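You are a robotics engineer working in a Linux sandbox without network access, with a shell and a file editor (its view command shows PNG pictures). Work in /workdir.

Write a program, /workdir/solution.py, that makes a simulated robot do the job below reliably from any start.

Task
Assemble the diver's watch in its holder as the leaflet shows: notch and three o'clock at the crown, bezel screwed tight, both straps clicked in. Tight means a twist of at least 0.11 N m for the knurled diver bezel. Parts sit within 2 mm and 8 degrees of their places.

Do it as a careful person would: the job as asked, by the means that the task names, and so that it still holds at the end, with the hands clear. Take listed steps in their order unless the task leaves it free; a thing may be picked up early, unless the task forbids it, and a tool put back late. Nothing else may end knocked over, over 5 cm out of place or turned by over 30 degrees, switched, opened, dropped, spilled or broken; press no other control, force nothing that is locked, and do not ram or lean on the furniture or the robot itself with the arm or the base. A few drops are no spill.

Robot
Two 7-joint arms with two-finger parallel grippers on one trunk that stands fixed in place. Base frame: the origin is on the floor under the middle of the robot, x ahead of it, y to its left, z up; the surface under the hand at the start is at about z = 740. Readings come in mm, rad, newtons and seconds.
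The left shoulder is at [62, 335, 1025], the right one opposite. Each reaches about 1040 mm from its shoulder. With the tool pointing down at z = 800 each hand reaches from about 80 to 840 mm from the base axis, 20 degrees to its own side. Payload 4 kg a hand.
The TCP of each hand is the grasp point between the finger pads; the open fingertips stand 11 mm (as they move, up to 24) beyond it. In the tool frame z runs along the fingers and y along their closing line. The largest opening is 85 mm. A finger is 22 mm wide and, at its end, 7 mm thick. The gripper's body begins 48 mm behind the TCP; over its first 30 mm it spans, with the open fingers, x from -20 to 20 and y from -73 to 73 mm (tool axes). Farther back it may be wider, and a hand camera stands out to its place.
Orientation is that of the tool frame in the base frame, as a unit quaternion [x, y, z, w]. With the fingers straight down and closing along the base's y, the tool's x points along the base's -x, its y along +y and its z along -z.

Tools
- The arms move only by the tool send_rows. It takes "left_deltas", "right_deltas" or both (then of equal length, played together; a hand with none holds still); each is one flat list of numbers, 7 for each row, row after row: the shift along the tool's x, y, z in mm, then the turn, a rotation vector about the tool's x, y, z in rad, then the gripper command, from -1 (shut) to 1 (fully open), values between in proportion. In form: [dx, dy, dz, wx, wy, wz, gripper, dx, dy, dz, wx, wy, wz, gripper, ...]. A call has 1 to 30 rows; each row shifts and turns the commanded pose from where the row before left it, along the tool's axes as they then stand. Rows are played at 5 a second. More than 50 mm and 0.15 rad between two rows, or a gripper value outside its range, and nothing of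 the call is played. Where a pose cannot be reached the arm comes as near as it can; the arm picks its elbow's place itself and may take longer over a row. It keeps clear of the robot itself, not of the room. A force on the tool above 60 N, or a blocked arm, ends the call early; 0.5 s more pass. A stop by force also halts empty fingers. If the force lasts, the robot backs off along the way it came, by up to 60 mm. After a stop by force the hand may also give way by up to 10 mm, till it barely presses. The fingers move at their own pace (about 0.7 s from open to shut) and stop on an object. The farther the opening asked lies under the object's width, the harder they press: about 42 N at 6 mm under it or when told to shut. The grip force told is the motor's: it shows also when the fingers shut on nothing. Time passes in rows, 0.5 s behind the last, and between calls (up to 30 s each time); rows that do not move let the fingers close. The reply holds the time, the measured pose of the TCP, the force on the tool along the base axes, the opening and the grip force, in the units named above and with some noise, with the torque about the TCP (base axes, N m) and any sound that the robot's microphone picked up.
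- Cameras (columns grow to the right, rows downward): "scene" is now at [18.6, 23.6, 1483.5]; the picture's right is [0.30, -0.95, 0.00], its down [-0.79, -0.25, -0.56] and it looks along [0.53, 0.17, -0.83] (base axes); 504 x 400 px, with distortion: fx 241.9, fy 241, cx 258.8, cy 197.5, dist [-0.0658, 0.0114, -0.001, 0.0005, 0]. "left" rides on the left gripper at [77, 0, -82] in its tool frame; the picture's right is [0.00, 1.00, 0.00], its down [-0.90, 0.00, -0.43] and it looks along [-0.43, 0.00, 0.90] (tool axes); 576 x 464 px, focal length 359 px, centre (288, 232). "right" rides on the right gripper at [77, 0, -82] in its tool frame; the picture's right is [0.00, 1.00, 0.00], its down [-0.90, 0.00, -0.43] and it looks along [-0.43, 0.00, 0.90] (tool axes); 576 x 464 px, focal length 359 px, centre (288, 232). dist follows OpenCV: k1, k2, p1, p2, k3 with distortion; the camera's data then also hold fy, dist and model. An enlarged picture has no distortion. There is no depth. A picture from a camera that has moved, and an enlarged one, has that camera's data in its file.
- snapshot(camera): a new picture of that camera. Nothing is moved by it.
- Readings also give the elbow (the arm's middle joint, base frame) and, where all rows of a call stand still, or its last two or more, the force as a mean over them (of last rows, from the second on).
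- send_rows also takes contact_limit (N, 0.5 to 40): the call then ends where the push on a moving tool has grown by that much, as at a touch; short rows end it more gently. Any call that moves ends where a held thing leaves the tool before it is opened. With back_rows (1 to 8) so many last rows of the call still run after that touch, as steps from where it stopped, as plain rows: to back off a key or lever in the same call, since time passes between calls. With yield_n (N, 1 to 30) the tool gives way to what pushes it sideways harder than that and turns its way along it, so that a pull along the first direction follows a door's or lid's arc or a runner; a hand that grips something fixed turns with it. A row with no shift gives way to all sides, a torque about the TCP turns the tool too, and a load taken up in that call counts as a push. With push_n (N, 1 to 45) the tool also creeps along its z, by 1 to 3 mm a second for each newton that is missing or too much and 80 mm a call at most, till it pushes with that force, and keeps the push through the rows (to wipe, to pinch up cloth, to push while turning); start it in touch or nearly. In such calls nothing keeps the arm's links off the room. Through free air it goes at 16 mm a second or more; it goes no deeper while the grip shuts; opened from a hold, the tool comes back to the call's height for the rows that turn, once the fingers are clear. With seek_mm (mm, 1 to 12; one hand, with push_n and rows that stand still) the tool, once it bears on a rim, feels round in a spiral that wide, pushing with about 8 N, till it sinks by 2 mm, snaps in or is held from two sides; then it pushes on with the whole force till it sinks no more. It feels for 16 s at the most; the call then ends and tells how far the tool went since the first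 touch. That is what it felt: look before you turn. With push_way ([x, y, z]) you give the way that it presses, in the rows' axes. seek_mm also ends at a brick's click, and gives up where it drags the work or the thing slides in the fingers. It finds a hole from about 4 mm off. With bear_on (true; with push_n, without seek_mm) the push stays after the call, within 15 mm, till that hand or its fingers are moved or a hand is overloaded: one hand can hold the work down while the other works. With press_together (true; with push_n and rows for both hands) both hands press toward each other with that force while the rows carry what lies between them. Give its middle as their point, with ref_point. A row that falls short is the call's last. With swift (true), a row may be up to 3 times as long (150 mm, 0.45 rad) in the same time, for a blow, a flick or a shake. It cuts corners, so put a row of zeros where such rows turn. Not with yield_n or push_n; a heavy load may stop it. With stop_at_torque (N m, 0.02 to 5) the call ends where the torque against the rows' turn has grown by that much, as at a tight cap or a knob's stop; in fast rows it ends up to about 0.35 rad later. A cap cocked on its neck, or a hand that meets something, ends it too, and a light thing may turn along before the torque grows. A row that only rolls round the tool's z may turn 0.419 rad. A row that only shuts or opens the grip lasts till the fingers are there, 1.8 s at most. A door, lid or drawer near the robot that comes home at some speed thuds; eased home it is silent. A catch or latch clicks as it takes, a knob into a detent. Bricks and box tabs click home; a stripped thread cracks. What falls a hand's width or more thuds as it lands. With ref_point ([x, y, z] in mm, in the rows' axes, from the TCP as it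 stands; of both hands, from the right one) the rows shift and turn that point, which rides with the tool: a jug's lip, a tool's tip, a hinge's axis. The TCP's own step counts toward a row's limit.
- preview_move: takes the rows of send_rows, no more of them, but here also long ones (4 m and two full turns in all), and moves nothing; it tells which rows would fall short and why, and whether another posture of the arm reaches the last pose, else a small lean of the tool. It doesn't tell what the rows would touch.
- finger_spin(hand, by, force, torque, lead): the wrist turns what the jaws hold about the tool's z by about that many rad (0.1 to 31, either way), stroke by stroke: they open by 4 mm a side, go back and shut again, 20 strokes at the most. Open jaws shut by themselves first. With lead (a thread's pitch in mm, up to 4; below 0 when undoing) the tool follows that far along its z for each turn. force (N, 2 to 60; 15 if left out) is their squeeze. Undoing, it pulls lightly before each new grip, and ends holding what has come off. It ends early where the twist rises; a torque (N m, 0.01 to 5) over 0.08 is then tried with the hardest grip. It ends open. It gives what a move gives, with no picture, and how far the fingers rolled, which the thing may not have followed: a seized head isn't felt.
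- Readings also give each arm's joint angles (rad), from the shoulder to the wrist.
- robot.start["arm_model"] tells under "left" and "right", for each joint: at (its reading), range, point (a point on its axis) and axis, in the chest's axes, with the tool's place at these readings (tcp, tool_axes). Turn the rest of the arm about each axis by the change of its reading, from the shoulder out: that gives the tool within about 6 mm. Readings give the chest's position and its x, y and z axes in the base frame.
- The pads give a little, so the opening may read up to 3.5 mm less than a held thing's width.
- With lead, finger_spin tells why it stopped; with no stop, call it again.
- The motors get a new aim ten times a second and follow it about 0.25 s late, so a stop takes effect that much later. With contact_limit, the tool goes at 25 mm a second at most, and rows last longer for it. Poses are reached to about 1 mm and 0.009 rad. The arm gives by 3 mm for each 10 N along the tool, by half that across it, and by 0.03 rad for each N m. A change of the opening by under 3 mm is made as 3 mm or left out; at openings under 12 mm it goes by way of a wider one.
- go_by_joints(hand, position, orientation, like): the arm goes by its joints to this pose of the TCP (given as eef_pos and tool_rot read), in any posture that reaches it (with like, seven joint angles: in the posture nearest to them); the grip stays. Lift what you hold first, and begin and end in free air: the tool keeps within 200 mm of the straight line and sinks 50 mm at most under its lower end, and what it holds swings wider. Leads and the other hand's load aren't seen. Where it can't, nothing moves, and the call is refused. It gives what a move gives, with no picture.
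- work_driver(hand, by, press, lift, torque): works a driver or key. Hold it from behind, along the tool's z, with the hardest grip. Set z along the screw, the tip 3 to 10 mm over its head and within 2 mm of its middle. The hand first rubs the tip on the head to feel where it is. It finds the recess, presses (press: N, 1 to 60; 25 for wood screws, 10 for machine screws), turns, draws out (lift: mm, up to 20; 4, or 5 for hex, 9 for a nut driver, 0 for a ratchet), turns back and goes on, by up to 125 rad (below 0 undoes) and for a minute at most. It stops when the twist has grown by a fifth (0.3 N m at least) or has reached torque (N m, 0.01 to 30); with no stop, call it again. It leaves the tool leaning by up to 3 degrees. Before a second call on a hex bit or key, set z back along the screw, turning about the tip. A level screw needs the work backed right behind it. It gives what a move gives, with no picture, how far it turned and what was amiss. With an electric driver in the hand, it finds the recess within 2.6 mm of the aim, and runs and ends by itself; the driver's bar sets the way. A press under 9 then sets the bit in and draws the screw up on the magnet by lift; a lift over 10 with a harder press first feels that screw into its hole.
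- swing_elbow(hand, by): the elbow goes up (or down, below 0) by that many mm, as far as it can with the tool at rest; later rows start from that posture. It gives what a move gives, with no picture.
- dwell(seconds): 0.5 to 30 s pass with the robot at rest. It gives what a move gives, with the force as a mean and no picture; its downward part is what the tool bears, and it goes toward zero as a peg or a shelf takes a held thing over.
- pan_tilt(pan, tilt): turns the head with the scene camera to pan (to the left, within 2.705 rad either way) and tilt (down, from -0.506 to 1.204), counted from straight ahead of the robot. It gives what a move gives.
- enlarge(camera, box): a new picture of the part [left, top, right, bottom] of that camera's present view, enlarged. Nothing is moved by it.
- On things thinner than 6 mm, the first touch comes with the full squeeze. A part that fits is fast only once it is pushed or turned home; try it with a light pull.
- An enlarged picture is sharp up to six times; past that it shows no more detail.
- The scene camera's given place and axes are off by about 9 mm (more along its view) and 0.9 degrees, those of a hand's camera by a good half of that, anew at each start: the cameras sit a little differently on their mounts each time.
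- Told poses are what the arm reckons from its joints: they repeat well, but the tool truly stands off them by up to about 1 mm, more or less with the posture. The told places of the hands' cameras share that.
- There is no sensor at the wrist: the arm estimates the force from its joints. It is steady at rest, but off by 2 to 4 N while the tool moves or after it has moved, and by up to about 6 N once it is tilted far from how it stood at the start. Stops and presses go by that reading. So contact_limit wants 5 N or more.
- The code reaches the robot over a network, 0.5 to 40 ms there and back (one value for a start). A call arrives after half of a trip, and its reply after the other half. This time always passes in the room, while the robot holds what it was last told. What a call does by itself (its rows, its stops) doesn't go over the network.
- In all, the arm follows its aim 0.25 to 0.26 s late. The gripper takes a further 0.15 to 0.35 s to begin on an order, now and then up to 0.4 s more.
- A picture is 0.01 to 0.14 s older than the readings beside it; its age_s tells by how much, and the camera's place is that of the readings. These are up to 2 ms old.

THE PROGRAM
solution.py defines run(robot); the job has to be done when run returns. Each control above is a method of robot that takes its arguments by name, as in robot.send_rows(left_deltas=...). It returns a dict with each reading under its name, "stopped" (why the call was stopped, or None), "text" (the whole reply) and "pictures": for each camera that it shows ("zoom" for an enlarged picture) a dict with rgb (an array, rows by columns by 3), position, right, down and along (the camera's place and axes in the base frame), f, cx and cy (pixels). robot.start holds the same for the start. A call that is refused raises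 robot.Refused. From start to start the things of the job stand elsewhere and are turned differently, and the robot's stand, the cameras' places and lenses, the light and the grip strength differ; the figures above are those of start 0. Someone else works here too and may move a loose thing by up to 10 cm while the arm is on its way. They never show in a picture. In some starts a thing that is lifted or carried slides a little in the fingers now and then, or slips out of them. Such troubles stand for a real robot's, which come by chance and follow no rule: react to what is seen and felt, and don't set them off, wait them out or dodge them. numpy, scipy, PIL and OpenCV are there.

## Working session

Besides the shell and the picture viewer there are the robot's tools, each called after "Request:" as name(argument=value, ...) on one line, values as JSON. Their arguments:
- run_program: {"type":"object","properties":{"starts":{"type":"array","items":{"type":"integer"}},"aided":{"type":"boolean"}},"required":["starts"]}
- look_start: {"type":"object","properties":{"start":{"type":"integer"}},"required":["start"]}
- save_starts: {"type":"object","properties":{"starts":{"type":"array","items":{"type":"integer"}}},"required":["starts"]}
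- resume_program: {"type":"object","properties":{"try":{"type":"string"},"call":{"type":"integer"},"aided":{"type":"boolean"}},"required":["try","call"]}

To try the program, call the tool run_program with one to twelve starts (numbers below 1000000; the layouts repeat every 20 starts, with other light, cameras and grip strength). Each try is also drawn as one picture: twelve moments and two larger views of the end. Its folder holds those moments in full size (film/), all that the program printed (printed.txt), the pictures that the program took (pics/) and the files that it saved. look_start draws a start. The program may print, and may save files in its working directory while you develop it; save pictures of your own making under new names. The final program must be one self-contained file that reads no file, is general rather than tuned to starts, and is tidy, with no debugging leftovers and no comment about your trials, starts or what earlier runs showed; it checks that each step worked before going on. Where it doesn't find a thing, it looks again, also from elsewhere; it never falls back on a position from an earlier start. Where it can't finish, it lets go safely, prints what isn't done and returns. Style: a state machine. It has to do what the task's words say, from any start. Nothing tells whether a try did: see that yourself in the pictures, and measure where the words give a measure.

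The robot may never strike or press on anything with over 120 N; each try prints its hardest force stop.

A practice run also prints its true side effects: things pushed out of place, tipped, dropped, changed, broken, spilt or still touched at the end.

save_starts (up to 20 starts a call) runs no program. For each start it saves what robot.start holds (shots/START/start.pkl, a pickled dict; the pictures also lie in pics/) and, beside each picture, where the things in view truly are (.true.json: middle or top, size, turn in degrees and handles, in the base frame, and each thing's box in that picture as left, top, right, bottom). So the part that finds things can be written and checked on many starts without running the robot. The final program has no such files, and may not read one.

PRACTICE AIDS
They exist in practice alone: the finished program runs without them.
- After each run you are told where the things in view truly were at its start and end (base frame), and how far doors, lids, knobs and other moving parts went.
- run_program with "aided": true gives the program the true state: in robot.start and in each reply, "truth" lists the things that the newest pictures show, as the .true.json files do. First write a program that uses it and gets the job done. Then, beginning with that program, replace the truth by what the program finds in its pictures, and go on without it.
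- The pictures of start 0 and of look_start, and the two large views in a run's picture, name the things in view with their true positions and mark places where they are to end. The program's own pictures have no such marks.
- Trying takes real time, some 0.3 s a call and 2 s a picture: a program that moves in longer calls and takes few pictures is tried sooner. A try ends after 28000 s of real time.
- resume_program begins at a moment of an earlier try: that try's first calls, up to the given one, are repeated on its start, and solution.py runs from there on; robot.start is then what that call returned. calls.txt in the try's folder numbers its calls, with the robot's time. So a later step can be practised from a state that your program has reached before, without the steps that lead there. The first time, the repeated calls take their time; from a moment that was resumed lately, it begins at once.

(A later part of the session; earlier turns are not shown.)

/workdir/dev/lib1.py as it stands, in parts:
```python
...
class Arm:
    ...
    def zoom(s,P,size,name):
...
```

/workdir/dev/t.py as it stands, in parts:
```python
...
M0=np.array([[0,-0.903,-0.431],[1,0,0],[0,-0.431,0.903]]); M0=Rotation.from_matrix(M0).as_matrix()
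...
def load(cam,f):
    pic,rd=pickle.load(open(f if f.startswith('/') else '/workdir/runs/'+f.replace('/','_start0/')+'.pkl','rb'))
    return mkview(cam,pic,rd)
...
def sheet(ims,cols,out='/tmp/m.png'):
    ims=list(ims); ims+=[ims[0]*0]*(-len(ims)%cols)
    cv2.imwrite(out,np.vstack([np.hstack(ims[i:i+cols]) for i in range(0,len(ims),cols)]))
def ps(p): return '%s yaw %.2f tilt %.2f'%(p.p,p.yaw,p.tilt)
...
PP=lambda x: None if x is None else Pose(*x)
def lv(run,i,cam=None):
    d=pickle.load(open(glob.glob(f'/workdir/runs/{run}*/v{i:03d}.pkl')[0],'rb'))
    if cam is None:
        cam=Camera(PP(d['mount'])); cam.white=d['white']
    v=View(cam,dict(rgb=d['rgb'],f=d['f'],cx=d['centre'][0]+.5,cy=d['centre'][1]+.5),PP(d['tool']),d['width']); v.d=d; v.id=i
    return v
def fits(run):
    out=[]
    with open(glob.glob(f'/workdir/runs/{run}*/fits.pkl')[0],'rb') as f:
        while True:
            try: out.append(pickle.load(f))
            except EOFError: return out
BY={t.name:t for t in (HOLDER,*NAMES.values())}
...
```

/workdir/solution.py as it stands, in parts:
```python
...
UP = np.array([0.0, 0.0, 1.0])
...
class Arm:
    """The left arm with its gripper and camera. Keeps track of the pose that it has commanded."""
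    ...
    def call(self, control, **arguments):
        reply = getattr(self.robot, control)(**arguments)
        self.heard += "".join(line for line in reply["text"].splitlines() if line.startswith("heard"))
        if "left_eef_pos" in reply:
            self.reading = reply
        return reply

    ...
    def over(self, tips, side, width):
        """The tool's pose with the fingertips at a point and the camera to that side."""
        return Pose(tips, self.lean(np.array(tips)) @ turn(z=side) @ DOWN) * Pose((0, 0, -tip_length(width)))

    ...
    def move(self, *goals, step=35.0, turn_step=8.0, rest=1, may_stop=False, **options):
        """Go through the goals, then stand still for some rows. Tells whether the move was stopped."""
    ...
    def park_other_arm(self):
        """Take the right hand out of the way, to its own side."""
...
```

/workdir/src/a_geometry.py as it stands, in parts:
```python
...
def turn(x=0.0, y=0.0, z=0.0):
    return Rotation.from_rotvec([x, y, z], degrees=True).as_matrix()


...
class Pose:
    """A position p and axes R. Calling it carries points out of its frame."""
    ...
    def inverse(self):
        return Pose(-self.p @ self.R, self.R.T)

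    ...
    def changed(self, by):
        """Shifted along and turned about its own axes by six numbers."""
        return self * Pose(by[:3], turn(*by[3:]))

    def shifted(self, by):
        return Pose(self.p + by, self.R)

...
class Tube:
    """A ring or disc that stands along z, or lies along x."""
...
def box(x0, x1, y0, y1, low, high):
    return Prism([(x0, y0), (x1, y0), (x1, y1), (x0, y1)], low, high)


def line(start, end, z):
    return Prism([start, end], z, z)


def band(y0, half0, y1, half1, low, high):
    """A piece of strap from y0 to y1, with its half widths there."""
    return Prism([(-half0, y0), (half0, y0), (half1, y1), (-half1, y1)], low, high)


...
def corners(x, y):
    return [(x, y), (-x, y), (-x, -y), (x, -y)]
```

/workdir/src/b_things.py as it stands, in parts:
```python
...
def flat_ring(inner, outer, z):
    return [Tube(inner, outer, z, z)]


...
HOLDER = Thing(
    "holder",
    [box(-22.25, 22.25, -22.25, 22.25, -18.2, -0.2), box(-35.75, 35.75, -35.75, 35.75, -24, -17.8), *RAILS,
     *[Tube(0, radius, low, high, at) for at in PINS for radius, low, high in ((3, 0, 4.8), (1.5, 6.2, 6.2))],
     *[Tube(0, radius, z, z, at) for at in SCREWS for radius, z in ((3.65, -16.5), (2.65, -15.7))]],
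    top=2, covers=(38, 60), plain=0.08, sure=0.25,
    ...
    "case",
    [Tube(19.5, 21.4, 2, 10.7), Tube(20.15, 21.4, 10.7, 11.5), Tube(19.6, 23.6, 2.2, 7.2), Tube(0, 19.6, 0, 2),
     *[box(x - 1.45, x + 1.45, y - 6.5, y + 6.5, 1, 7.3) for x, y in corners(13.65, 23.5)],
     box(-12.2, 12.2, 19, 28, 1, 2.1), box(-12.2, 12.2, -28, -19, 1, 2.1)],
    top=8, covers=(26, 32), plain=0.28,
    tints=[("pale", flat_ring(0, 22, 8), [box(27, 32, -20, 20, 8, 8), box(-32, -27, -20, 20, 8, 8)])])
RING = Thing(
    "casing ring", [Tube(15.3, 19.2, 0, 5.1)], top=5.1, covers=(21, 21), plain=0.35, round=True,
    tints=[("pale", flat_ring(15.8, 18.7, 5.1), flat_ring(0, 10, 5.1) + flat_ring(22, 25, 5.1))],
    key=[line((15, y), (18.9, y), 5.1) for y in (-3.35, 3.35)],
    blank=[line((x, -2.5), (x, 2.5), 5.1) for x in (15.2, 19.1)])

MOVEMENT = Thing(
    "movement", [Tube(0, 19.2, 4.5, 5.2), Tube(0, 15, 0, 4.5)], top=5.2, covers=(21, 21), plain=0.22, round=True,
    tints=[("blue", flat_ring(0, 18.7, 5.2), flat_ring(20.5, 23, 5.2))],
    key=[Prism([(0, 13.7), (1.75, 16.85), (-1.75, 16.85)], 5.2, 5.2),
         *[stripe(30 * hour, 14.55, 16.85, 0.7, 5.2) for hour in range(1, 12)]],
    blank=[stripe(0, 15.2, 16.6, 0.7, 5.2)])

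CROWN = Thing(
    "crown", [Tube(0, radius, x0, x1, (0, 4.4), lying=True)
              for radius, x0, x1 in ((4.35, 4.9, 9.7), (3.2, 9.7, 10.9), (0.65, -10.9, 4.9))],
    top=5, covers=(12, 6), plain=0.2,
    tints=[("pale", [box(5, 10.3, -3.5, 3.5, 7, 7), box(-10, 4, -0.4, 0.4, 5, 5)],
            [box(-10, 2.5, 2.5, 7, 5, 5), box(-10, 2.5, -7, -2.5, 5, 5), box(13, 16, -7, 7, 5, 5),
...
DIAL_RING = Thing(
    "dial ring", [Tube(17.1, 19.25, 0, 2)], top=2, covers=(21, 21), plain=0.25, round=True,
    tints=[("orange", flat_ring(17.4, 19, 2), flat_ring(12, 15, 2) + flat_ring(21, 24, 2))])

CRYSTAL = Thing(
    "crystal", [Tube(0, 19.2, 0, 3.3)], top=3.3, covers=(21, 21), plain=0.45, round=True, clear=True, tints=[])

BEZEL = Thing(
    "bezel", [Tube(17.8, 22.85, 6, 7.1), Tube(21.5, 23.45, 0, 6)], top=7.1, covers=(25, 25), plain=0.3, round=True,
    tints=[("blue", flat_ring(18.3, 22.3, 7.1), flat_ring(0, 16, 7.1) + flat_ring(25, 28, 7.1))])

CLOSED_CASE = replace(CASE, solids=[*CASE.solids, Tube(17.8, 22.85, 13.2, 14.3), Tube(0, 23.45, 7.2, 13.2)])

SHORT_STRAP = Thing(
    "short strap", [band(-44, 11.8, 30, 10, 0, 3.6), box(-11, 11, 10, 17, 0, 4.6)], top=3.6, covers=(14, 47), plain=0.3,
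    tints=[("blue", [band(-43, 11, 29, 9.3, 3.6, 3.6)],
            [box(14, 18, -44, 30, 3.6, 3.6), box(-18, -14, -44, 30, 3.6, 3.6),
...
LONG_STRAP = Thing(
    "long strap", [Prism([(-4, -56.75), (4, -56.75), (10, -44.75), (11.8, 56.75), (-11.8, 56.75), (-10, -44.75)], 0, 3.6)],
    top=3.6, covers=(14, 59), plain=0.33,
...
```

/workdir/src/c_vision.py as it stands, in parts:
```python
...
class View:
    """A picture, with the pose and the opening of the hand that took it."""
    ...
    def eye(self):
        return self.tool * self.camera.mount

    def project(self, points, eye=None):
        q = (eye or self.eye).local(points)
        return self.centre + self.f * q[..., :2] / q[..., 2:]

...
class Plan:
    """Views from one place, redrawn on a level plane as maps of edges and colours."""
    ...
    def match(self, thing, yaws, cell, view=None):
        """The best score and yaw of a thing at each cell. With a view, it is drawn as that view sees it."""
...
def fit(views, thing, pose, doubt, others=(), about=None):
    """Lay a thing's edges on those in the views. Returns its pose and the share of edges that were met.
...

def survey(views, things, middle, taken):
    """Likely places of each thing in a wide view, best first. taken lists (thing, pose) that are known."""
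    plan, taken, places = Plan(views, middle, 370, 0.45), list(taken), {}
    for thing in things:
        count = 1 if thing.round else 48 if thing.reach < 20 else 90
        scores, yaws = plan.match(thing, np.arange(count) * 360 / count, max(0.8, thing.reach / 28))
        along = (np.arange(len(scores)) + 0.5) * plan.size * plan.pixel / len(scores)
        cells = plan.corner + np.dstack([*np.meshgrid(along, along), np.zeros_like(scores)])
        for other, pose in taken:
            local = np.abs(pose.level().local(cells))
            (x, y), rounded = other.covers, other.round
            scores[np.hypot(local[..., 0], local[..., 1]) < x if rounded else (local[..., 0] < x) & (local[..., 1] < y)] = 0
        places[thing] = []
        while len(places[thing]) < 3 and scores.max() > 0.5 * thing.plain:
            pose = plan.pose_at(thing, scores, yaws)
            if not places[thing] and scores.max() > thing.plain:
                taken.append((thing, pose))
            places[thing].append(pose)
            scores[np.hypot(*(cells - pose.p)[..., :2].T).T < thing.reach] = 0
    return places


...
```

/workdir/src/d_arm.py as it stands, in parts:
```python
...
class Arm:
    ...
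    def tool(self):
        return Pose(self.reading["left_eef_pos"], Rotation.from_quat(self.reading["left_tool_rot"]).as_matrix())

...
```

View /tmp/m.png

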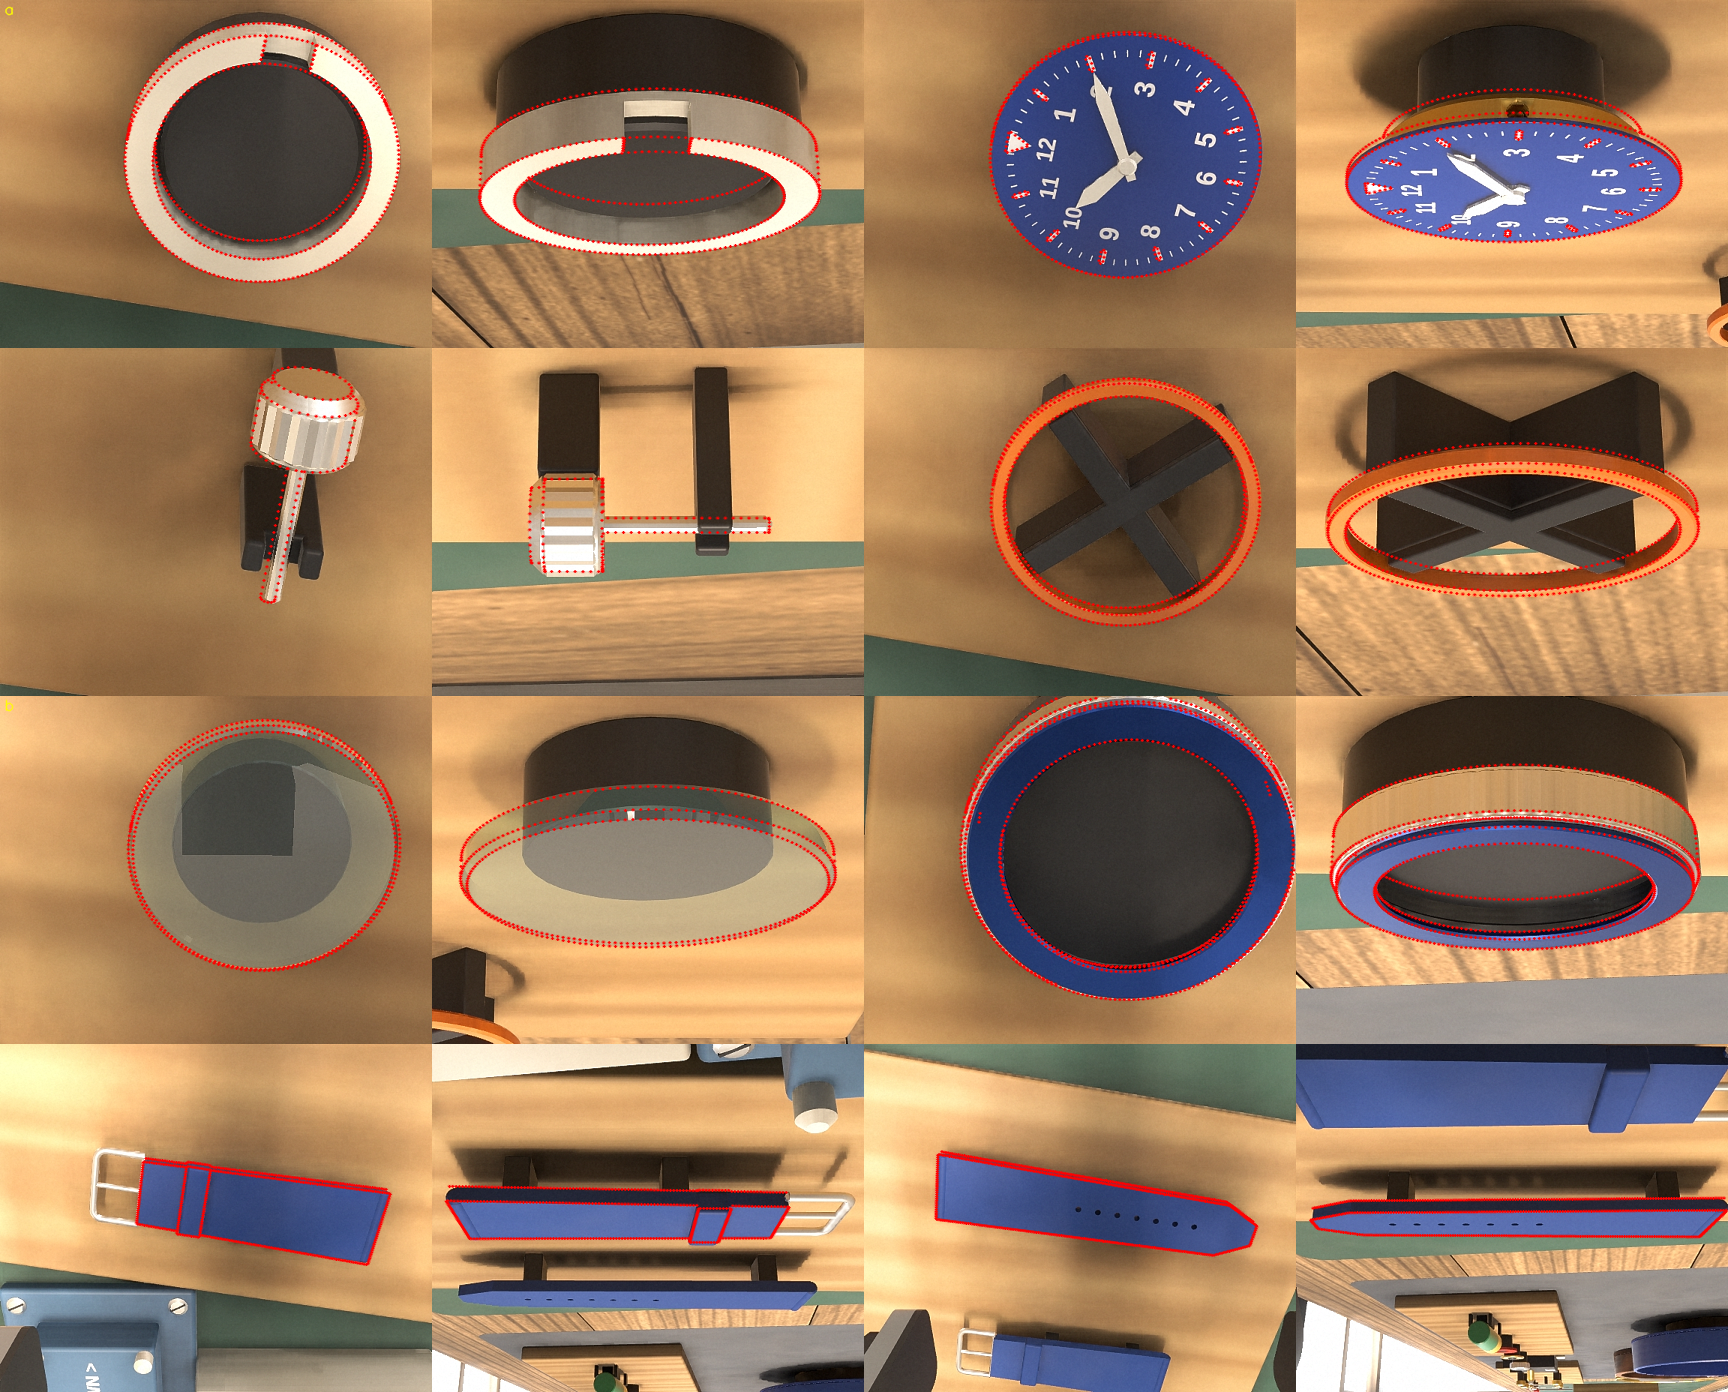

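```bash
cd /workdir; python3 - <<'E'
p='/workdir/src/b_things.py'; s=open(p).read()
def rep(a,b):
    global s
    assert a in s,a
    s=s.replace(a,b)
old=s[s.index('    [Tube(19.5, 21.4, 2, 10.7)'):s.index('    top=8, covers=(26, 32)')]
rep(old,'''    [Tube(19.45, 20.6, 1.8, 10.55), Tube(20.15, 21.2, 6.7, 11.3), Tube(19.8, 23.4, 1.7, 6.7), Tube(0, 19.9, 0, 1.8),
     *[box(x - 1.27, x + 1.27, y - 6.1, y + 6.1, 1.3, 6.4) for x, y in corners(13.84, 23.1)],
     box(-12.7, 12.7, 20, 28.8, 1, 1.85), box(-12.7, 12.7, -28.8, -20, 1, 1.85)],
''')
rep('[Tube(15.3, 19.2, 0, 5.1)], top=5.1','[Tube(15.1, 19, 0, 5.25)], top=5.25')
rep('line((15, y), (18.9, y), 5.1)','line((14.8, y), (18.7, y), 5.25)')
rep('line((x, -2.5), (x, 2.5), 5.1) for x in (15.2, 19.1)','line((x, -2.5), (x, 2.5), 5.25) for x in (15, 18.9)')
rep('flat_ring(15.8, 18.7, 5.1), flat_ring(0, 10, 5.1) + flat_ring(22, 25, 5.1)','flat_ring(15.6, 18.5, 5.25), flat_ring(0, 10, 5.25) + flat_ring(22, 25, 5.25)')
old=s[s.index('MOVEMENT = '):s.index('CROWN = ')]
rep(old,old.replace('Tube(0, 19.2, 4.5, 5.2), Tube(0, 15, 0, 4.5)','Tube(0, 19, 4.7, 5.5), Tube(0, 14.5, 0, 4.7)').replace('5.2','5.5').replace('15.5, 16.6','15.2, 16.6').replace('16.85, 0.7','16.85, 0.62').replace('16.6, 0.7','16.6, 0.62').replace('18.7','18.5'))
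rep('((4.35, 4.9, 9.7), (3.2, 9.7, 10.9), (0.65, -10.9, 4.9))','((4.25, 4.6, 9.7), (3.35, 9.2, 10.9), (0.65, -10.4, 5))')
rep('Tube(17.1, 19.25, 0, 2)','Tube(17.1, 18.95, 0, 2)')
rep('flat_ring(17.4, 19, 2)','flat_ring(17.3, 18.8, 2)')
rep('"crystal", [Tube(0, 19.2, 0, 3.3)], top=3.3,','"crystal", [Tube(0, 19.1, 0.25, 2.65), Tube(0, 18.45, 3.3, 3.3)], top=3.3,')
rep('[Tube(17.8, 22.85, 6, 7.1), Tube(21.5, 23.45, 0, 6)], top=7.1','[Tube(17.85, 22.75, 6.2, 7.3), Tube(21.5, 23.45, 0, 5.7), Tube(21, 22.6, 5.2, 6.7)], top=7.3')
rep('flat_ring(18.3, 22.3, 7.1), flat_ring(0, 16, 7.1) + flat_ring(25, 28, 7.1)','flat_ring(18.3, 22.3, 7.3), flat_ring(0, 16, 7.3) + flat_ring(25, 28, 7.3)')
rep('Tube(17.8, 22.85, 13.2, 14.3), Tube(0, 23.45, 7.2, 13.2)','Tube(17.85, 22.75, 13.3, 14.4), Tube(0, 23.45, 7.1, 12.8), Tube(0, 22.6, 12, 13.3)')
rep('[band(-44, 11.8, 30, 10, 0, 3.6), box(-11, 11, 10, 17, 0, 4.6)]','[band(-44, 12.05, 29.5, 10, 0, 3.4), box(-11, 11, 9.9, 16.9, 0, 4.3)]')
rep('(11.8, 56.75), (-11.8, 56.75), (-10, -44.75)], 0, 3.6)]','(12, 56.75), (-12, 56.75), (-10, -44.75)], 0, 3.4)]')
s=s.replace('3.6, 3.6)','3.4, 3.4)').replace('top=3.6','top=3.4')
open(p,'w').write(s)

p='/workdir/src/c_vision.py'; s=open(p).read()
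rep('''def survey(''','''def hole_is_ahead(view, case):
    """Seen from its +x side, a case shows the crown's hole either in its near outer wall or its far inner one."""
    along, z = np.meshgrid(np.arange(-8, 8.01, 0.1), np.arange(3.3, 5.6, 0.1))
    marked = []
    for radius, half in ((23.4, 2.6), (-19.45, 1.6)):
        wall = np.dstack([radius * np.cos(along / radius), radius * np.sin(along / radius), z])
        patch = cv2.remap(np.float32(view.rgb), np.float32(view.project(case(wall))), None, cv2.INTER_LINEAR)
        rough = np.abs(gaussian_filter1d(patch, 2.5, axis=1, order=2)).mean((0, 2)) + 0.03
        marked.append(rough[np.abs(along[0]) < half].mean() / rough[np.abs(along[0]) > half + 1].mean())
    return marked[0] / marked[1]


def survey(''')
open(p,'w').write(s)
E
cat > /tmp/t9.py <<'E'
exec(open('/workdir/dev/t.py').read())
cam=lv('028',15).camera
A=Pose([609.54,237.83,758.9],turn(z=-100.7)); B=Pose([520.24,154.87,763.9],turn(z=-89.7))
print(hole_is_ahead(load(cam,'007/case_270'),A),hole_is_ahead(load(cam,'009/side_case'),A),hole_is_ahead(load(cam,'007/case_90'),A.changed([0,0,0,0,0,180])),hole_is_ahead(lv('028',18),B))
F=fits('028')
for name,ids,p,met,p0,doubt,others,about,state in F:
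    if name!='holder':
        vs=[lv('028',i) for i in ids]
        q,m=fit(vs,BY[name],PP(p0),doubt,[(BY[n],PP(x)) for n,x in others],PP(about))
        print(state,name,ids,ps(PP(vs[0].d['holder']).inverse()*q),'%.2f (was %.2f)'%(m,met))
E
python3 /tmp/t9.py
```

```text
9.151361 12.973929 0.23901093 0.07570081
FIND case [14, 15] [-82.53  89.22  -4.14] yaw 169.21 tilt 0.95 0.55 (was 0.40)
SET_DOWN case [16] [ 0.2  -0.64 22.32] yaw -0.13 tilt 0.49 0.53 (was 0.45)
SET_DOWN case [16] [ 0.21 -0.8  22.12] yaw -0.01 tilt 0.21 0.53 (was 0.45)
CHECK case [17, 18] [-0.    0.2   0.07] yaw 0.20 tilt 0.22 0.62 (was 0.47)
FIND casing ring [19, 20] [-163.03   66.29   -5.7 ] yaw 89.97 tilt 1.32 0.52 (was 0.67)
FIND casing ring [19, 20] [-163.04   66.29   -5.72] yaw -11.15 tilt 1.45 0.54 (was 0.67)
SET_DOWN casing ring [21] [-0.14 -0.23 22.09] yaw -0.42 tilt 1.24 0.55 (was 0.67)
SET_DOWN casing ring [21] [ 0.5  -0.16 22.97] yaw -0.46 tilt 0.24 0.63 (was 0.69)
CHECK case [22, 23] [0.3  0.64 0.35] yaw 0.17 tilt 0.70 0.54 (was 0.37)
CHECK casing ring [22, 23] [0.38 0.61 2.34] yaw -0.72 tilt 0.84 0.57 (was 0.63)
FIND movement [24, 25] [-100.16   -1.83   -4.8 ] yaw 89.98 tilt 0.32 0.55 (was 0.66)
FIND movement [24, 25] [-100.16   -1.83   -4.77] yaw -10.79 tilt 0.34 0.76 (was 0.66)
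SET_DOWN movement [26] [ 0.33  0.2  21.78] yaw -0.35 tilt 0.13 0.63 (was 0.57)
SET_DOWN movement [26] [ 0.32  0.19 21.76] yaw -0.35 tilt 0.09 0.63 (was 0.58)
CHECK case [27, 28] [0.73 0.56 0.77] yaw -0.03 tilt 0.70 0.62 (was 0.43)
CHECK movement [27, 28] [0.46 0.69 2.91] yaw 1.69 tilt 0.45 0.60 (was 0.45)
FIND movement [29, 30] [-0.85 -0.16  0.24] yaw 0.16 tilt 1.81 0.52 (was 0.00)
FIND movement [29, 30] [-0.08  0.02  1.38] yaw 1.78 tilt 0.23 0.62 (was 0.66)
FIND movement [31, 32] [-1.3  -0.2  -2.09] yaw 1.65 tilt 0.79 0.37 (was 0.00)
FIND movement [31, 32] [-1.43 -0.35 -0.58] yaw 4.69 tilt 0.70 0.42 (was 0.34)
```

```bash
cd /workdir; ls runs/028_start0/pics | head -40 | tr '\n' ' '; cat runs/028_start0/pics/$(ls runs/028_start0/pics | grep zoom.json | tail -1); cat > /tmp/t10.py <<'E'
exec(open('/workdir/dev/t.py').read())
import json
js=sorted(f for f in glob.glob('runs/028_start0/pics/*zoom.json'))
s=pickle.load(open('shots/0/start.pkl','rb'))
def cam(p): return Pose(p['position'],Rotation.from_matrix(np.c_[p['right'],p['down'],p['along']]).as_matrix())
told=Pose(s['left_eef_pos'],Rotation.from_quat(s['left_tool_rot']).as_matrix()).inverse()*cam(s['pictures']['left'])
print(told.p,told.R)
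for i,f in enumerate(js,1):
    j=json.load(open(f)); v=lv('028',i)
    t=cam(j)*told.inverse()
    print(i,(t.p-v.tool.p)@v.tool.R, v.tool.p, '%.2f'%v.tool.tilt, j.get('age_s'), v.d['state'])
E
python3 /tmp/t10.py; sed -n 105,120p runs/028_start0/calls.txt | cut -c1-250
```

```text
000_left.json 000_left.png 000_right.json 000_right.png 000_scene.json 000_scene.png 004_zoom.json 004_zoom.png 005_zoom.json 005_zoom.png 006_zoom.json 006_zoom.png 007_zoom.json 007_zoom.png 008_zoom.json 008_zoom.png 009_zoom.json 009_zoom.png 011_zoom.json 011_zoom.png 014_zoom.json 014_zoom.png 017_zoom.json 017_zoom.png 019_zoom.json 019_zoom.png 022_zoom.json 022_zoom.png 024_zoom.json 024_zoom.png 026_zoom.json 026_zoom.png 046_zoom.json 046_zoom.png 048_zoom.json 048_zoom.png 065_zoom.json 065_zoom.png 072_zoom.json 072_zoom.png {"position": [521.0, 78.2, 893.8], "right": [-1.0, 0.0021, -0.0017], "down": [0.0011, 0.9017, 0.4323], "along": [0.0024, 0.4323, -0.9017], "f": 881.0, "cx": 241.4, "cy": 147.3, "age_s": 0.125}[ 75.5   0.3 -81.4] [[-0.   -0.9  -0.43]
 [ 1.   -0.    0.  ]
 [-0.   -0.43  0.9 ]]
1 [ 2.9  -0.62  0.52] [ 417.1  180.6 1094. ] 25.74 0.127 FIND_HOLDER
2 [ 2.85 -0.62  0.6 ] [ 417.1  180.6 1094. ] 25.73 0.123 FIND_HOLDER
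3 [ 2.85 -0.63  0.6 ] [ 417.1  180.6 1094. ] 25.73 0.12 FIND_HOLDER
4 [ 2.84 -0.63  0.6 ] [ 417.1  180.6 1094. ] 25.73 0.107 FIND_HOLDER
5 [ 2.84 -0.62  0.6 ] [ 417.1  180.6 1094. ] 25.73 0.137 FIND_HOLDER
6 [ 2.84 -0.62  0.6 ] [ 417.1  180.6 1094. ] 25.73 0.134 FIND_HOLDER
7 [ 2.83 -0.46 -0.17] [522.6 144.2 829.9] 0.08 0.129 CALIBRATE
8 [ 2.91 -0.78 -0.1 ] [463.5 192.7 830.6] 0.22 0.118 CALIBRATE
9 [1.6  1.05 0.  ] [526.1 147.7 830.6] 0.06 0.129 CALIBRATE
10 [ 1.8   0.68 -0.3 ] [565.3 105.1 895.6] 0.10 0.116 CALIBRATE
11 [ 1.51 -1.83 -0.28] [520.2 156.4 895.5] 0.11 0.136 CALIBRATE
12 [ 1.26 -1.43 -0.24] [565.6 215.5 830.7] 0.04 0.112 CALIBRATE
13 [ 1.26 -1.38 -0.53] [519.9 155.1 820.5] 0.13 0.128 CALIBRATE
14 [0.09 0.2  0.18] [648.3 192.2 813.4] 0.33 0.113 FIND
15 [ 0.19  0.01 -0.37] [610.4 239.7 813.9] 0.18 0.113 FIND
16 [ 2.85 -0.56 -0.16] [519.4 154.9 810.7] 0.23 0.117 SET_DOWN
17 [ 1.12 -1.57 -0.27] [560.1 200.  812.4] 0.24 0.124 CHECK
18 [ 1.11 -1.39 -0.18] [520.1 154.6 813.4] 0.19 0.124 CHECK
19 [ 1.48 -1.63 -0.32] [628.  363.8 812.8] 0.08 0.135 FIND
20 [ 1.27 -1.46 -0.22] [587.3 318.5 812.8] 0.17 0.112 FIND
21 [ 1.17 -1.39 -0.12] [520.  155.3 811.1] 0.14 0.126 SET_DOWN
22 [ 1.12 -1.42  0.33] [560.3 200.2 812. ] 0.14 0.128 CHECK
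23 [ 1.32 -1.32 -0.16] [520.  154.7 812.1] 0.28 0.128 CHECK
24 [ 1.36 -1.68  0.17] [559.6 301.7 811.5] 0.12 0.119 FIND
25 [ 1.11 -1.48  0.12] [519.5 255.7 812.7] 0.28 0.119 FIND
26 [ 1.36 -1.59  0.17] [520.4 154.5 811. ] 0.12 0.108 SET_DOWN
27 [ 1.33 -1.52  0.04] [560.2 200.2 811.6] 0.18 0.134 CHECK
28 [ 1.31 -1.4  -0.07] [520.  154.4 812.4] 0.31 0.11 CHECK
29 [ 1.31 -1.59 -0.27] [560.5 199.5 811.8] 0.17 0.123 FIND
30 [ 1.2  -1.75 -0.37] [520.8 154.  812.3] 0.32 0.133 FIND
31 [ 1.07 -1.41 -0.22] [560.7 199.7 813. ] 0.09 0.115 FIND
32 [ 1.27 -1.62  0.08] [520.  155.1 812.6] 0.18 0.125 FIND
105 153.3 s send_rows
106 153.3 s enlarge
107 154.2 s send_rows
108 155.3 s send_rows
109 156.5 s send_rows
110 158.0 s send_rows
111 158.9 s send_rows
112 160.1 s send_rows
113 160.1 s enlarge
114 161.2 s send_rows
115 161.2 s enlarge
116 163.2 s send_rows
117 163.2 s enlarge
118 164.4 s send_rows
119 164.4 s enlarge
120 165.9 s send_rows
```

```bash
cd /workdir; cat src/[a-d]_*.py > solution.py; cat >> solution.py <<'E'
import pickle
def run(robot):
    arm=Arm(robot); arm.park_other_arm(); rng=np.random.default_rng(1)
    H=np.array([520,155,764.]); out=[]
    arm.move(arm.over(H+UP*80,-90,0))
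    for i in range(12):
        arm.move(arm.over(H+UP*30+rng.normal(size=3)*[40,40,0]+UP*rng.uniform(0,30),-90+rng.normal()*10,0),rest=0)
        arm.move(arm.over(H+UP*30,-90,0),rest=1)
        for k in range(2):
            r=arm.reading
            p=arm.call("enlarge",camera="left",box=[140,150,440,392])["pictures"]["zoom"]
            out.append((i,k,{a:r[a] for a in ("left_eef_pos","left_tool_rot","left_joint angles","time_s")},p))
            if k==0: arm.move(rest=5)
    pickle.dump(out,open("rep.pkl","wb"))
E
```

```text
(no output)
```

Request:
run_program(starts=[0], aided=true)

```text
start 0: the program ran to its end; ended at 53 s after 63 calls; force stops 0; side effects: none; picture: runs/029_start0/film.png
truly, at the start (base frame, mm): steel diver case middle [610.0, 238.0, 765.0], turned -101.0 degrees; notched casing ring middle [586.0, 318.0, 761.0], turned -101.0 degrees; blue dial movement middle [518.0, 255.0, 763.0], turned -101.0 degrees; stemmed diver crown middle [607.0, 64.0, 763.0], turned -99.0 degrees; orange dial ring middle [478.0, 338.0, 760.0], turned -101.0 degrees; knurled diver bezel middle [595.0, -12.0, 763.0], turned -99.0 degrees; short diver strap middle [470.0, 81.0, 762.0], turned -99.0 degrees; long diver strap middle [456.0, 10.0, 761.0], turned -99.0 degrees; case parts board middle [530.0, 290.0, 750.0], turned -101.0 degrees; strap parts board middle [507.0, 38.0, 752.0], turned -99.0 degrees; clock battery middle [407.0, -227.0, 761.0], turned -90.0 degrees; blue dial pan middle [570.0, -330.0, 760.0], turned -90.0 degrees; rubber shaft washer middle [407.0, -305.0, 760.0], turned -90.0 degrees; dial rest middle [570.0, -330.0, 746.0], turned -90.0 degrees; leaflet middle [833.0, 199.0, 873.0], turned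 -95.0 degrees; washer board middle [407.0, -315.0, 750.0], turned -90.0 degrees
truly, at the end (base frame, mm): steel diver case middle [610.0, 238.0, 765.0], turned -101.0 degrees; notched casing ring middle [586.0, 318.0, 761.0], turned -101.0 degrees; blue dial movement middle [518.0, 255.0, 763.0], turned -101.0 degrees; orange dial ring middle [478.0, 338.0, 760.0], turned -101.0 degrees; knurled diver bezel middle [595.0, -12.0, 763.0], turned -99.0 degrees; short diver strap middle [470.0, 81.0, 762.0], turned -99.0 degrees; long diver strap middle [456.0, 10.0, 761.0], turned -99.0 degrees; strap parts board middle [507.0, 38.0, 752.0], turned -99.0 degrees; case parts board middle [530.0, 290.0, 750.0], turned -101.0 degrees; blue dial pan middle [570.0, -330.0, 760.0], turned -90.0 degrees; dial rest middle [570.0, -330.0, 746.0], turned -90.0 degrees; brass shaft washer middle [407.0, -360.0, 760.0], turned -90.0 degrees; rubber shaft washer middle [407.0, -305.0, 760.0], turned -90.0 degrees; knurled shaft nut middle [407.0, -415.0, 762.0], turned -90.0 degrees; washer board middle [407.0, -315.0, 750.0], turned -90.0 degrees; leaflet middle [833.0, 199.0, 873.0], turned -95.0 degrees
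```

```bash
cd /workdir; cat > /tmp/t11.py <<'E'
exec(open('/workdir/dev/t.py').read())
O=pickle.load(open('runs/029_start0/rep.pkl','rb'))
cam=lv('028',15).camera; H=Pose([520.04,154.87,763.85],turn(z=-90))
told=Pose([76.9,0,-81.5],M0)
A=[]
for i,k,r,p in O:
    C=Pose(p['position'],Rotation.from_matrix(np.c_[p['right'],p['down'],p['along']]).as_matrix())
    t=C*told.inverse(); row=[]
    for tool in (Pose(r['left_eef_pos'],t.R),t.shifted([-1.4,-.15,0])):
        v=View(cam,p,tool,85); q,m=fit([v],HOLDER,H,(1,1,.01,.01,.01,.5)); row+=[*(q.p-H.p)[:2],q.yaw+90]
    d=t.p-r['left_eef_pos']; Rr=Rotation.from_matrix(Rotation.from_quat(r['left_tool_rot']).as_matrix()@t.R.T).as_rotvec()*1000
    print(i,k,np.array(r['left_eef_pos']),'pic-eef',d,'rot',Rr,'| holder by eef',np.array(row[:3]),'by pic',np.array(row[3:])); A.append([k,*row])
A=np.array(A)
for k in (0,1): print(k,A[A[:,0]==k].std(0)[1:])
E
python3 /tmp/t11.py
```

```text
0 0 [519.8 155.  817.6] pic-eef [ 1.19 -0.07  0.02] rot [-0.18  1.12 -1.31] | holder by eef [0.06 0.26 0.02] by pic [-0.15  0.05  0.02]
0 1 [520.  155.3 817.8] pic-eef [ 1.21 -0.02  0.07] rot [ 1.9  -0.09  0.19] | holder by eef [ 0.    0.19 -0.01] by pic [-0.2   0.05 -0.01]
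1 0 [520.6 155.5 818.1] pic-eef [1.17 0.27 0.06] rot [-0.84  0.02  0.75] | holder by eef [0.1  0.02 0.02] by pic [-0.14  0.17  0.02]
1 1 [520.5 155.3 817.8] pic-eef [1.16 0.21 0.11] rot [0.04 0.34 0.51] | holder by eef [ 0.03  0.09 -0.  ] by pic [-0.22  0.2  -0.  ]
2 0 [520.5 155.3 817.4] pic-eef [1.15 0.15 0.16] rot [0.39 0.87 0.12] | holder by eef [ 0.09  0.13 -0.01] by pic [-0.18  0.2  -0.01]
2 1 [520.5 155.5 817.6] pic-eef [1.21 0.1  0.11] rot [-0.36 -0.12  0.54] | holder by eef [ 0.01  0.07 -0.01] by pic [-0.19  0.06 -0.  ]
3 0 [520.1 155.6 818. ] pic-eef [1.38 0.49 0.41] rot [-0.31  0.42 -1.2 ] | holder by eef [-0.1  -0.13 -0.04] by pic [-0.16  0.4  -0.01]
3 1 [520.2 155.5 817.8] pic-eef [1.39 0.49 0.31] rot [ 1.1   0.63 -1.  ] | holder by eef [-0.2  -0.14 -0.02] by pic [-0.23  0.33 -0.  ]
4 0 [520.6 155.7 817.2] pic-eef [ 1.16  0.02 -0.07] rot [-1.88  1.55  0.72] | holder by eef [ 0.13  0.1  -0.04] by pic [-0.1  -0.06 -0.05]
4 1 [520.8 155.8 817.5] pic-eef [ 1.11 -0.08 -0.17] rot [-0.46  0.79  0.6 ] | holder by eef [0.15 0.19 0.01] by pic [-0.12 -0.12  0.01]
5 0 [520.7 155.5 817.6] pic-eef [1.33 0.13 0.04] rot [ 0.82 -0.14  0.94] | holder by eef [0.13 0.09 0.01] by pic [0.05 0.09 0.01]
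5 1 [520.4 155.4 817.7] pic-eef [1.32 0.15 0.05] rot [0.59 0.88 1.07] | holder by eef [-0.04  0.04 -0.02] by pic [-0.12  0.06 -0.02]
6 0 [520.5 155.3 817.6] pic-eef [1.07 0.22 0.11] rot [1.41 0.87 0.2 ] | holder by eef [ 0.19 -0.1  -0.02] by pic [-0.15  0.01 -0.02]
6 1 [520.6 155.2 817.6] pic-eef [0.96 0.26 0.15] rot [-0.54  0.82  0.33] | holder by eef [ 0.15  0.06 -0.03] by pic [-0.3   0.23 -0.02]
7 0 [520.5 155.3 818.2] pic-eef [ 1.29  0.   -0.1 ] rot [ 0.13 -0.1  -0.02] | holder by eef [-0.02 -0.19  0.  ] by pic [-0.12 -0.37 -0.  ]
7 1 [520.4 155.1 817.7] pic-eef [ 1.31  0.07 -0.04] rot [ 0.78 -0.12  0.54] | holder by eef [-0.12 -0.03 -0.02] by pic [-0.2  -0.13 -0.02]
8 0 [520.4 155.7 817.3] pic-eef [1.19 0.19 0.08] rot [ 0.35 -0.54 -0.6 ] | holder by eef [-0.23 -0.13 -0.02] by pic [-0.45 -0.06 -0.02]
8 1 [520.3 155.5 817.5] pic-eef [1.12 0.22 0.12] rot [-0.1   0.53  0.01] | holder by eef [ 0.03 -0.1  -0.01] by pic [-0.26  0.02 -0.01]
9 0 [520.8 155.3 817.6] pic-eef [1.49 0.39 0.18] rot [ 0.35  0.05 -1.1 ] | holder by eef [-0.13 -0.27  0.03] by pic [-0.07  0.03  0.04]
9 1 [520.7 155.4 817.4] pic-eef [1.44 0.3  0.19] rot [ 0.22 -0.21 -1.38] | holder by eef [-0.19 -0.19  0.01] by pic [-0.17  0.03  0.02]
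10 0 [520.5 155.2 817.4] pic-eef [ 1.45 -0.09  0.21] rot [-0.17  0.39 -1.07] | holder by eef [-0.17 -0.25 -0.05] by pic [-0.14 -0.4  -0.05]
10 1 [520.5 155.2 817.5] pic-eef [1.5  0.02 0.22] rot [-0.3   0.39  1.13] | holder by eef [-0.16 -0.08 -0.  ] by pic [-0.09 -0.12  0.01]
11 0 [520.7 155.3 816.8] pic-eef [1.19 0.01 0.11] rot [0.04 1.54 0.08] | holder by eef [-0.01  0.01 -0.03] by pic [-0.22 -0.1  -0.02]
11 1 [520.7 155.6 817.5] pic-eef [ 0.91  0.05 -0.05] rot [-0.61  1.69 -0.1 ] | holder by eef [ 0.07  0.1  -0.01] by pic [-0.42 -0.02 -0.01]
0 [0.13 0.16 0.03 0.11 0.21 0.03]
1 [0.12 0.12 0.01 0.08 0.14 0.01]
```

```bash
cd /workdir; cat > /tmp/t12.py <<'E'
exec(open('/workdir/dev/t.py').read())
cam=lv('028',15).camera
vs=[lv('028',i,cam) for i in range(1,7)]
plan=Plan(vs,[*vs[0].eye.p[:2],763.8],370,0.45)
t=time.time(); sc,yw=plan.match(CROWN,np.arange(48)*7.5,0.8); print(time.time()-t)
def crop(img,p,r=30):
    k=img.shape[0]/(plan.size*plan.pixel); x,y=((np.array(p)-plan.corner[:2])*k).astype(int); r=int(r*k)
    a=img[y-r:y+r,x-r:x+r]; a=a if a.ndim==3 else np.dstack([a*255]*3)
    return cv2.resize(np.clip(a,0,255).astype(np.uint8),(400,400),interpolation=cv2.INTER_CUBIC)
P=(607,64); Q=(595,325)
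sheet([f for p in (P,Q) for f in (crop(plan.image[...,::-1],p),crop(plan.maps['pale'],p),crop(np.hypot(*plan.maps['edge'].T).T,p),crop(sc*3,p))],4)
print(crop(sc,P).max()/255, cam.white)
E
python3 /tmp/t12.py
```

```text
3.145219564437866
0.1843137254901961 [1.1  1.02 0.88]
```

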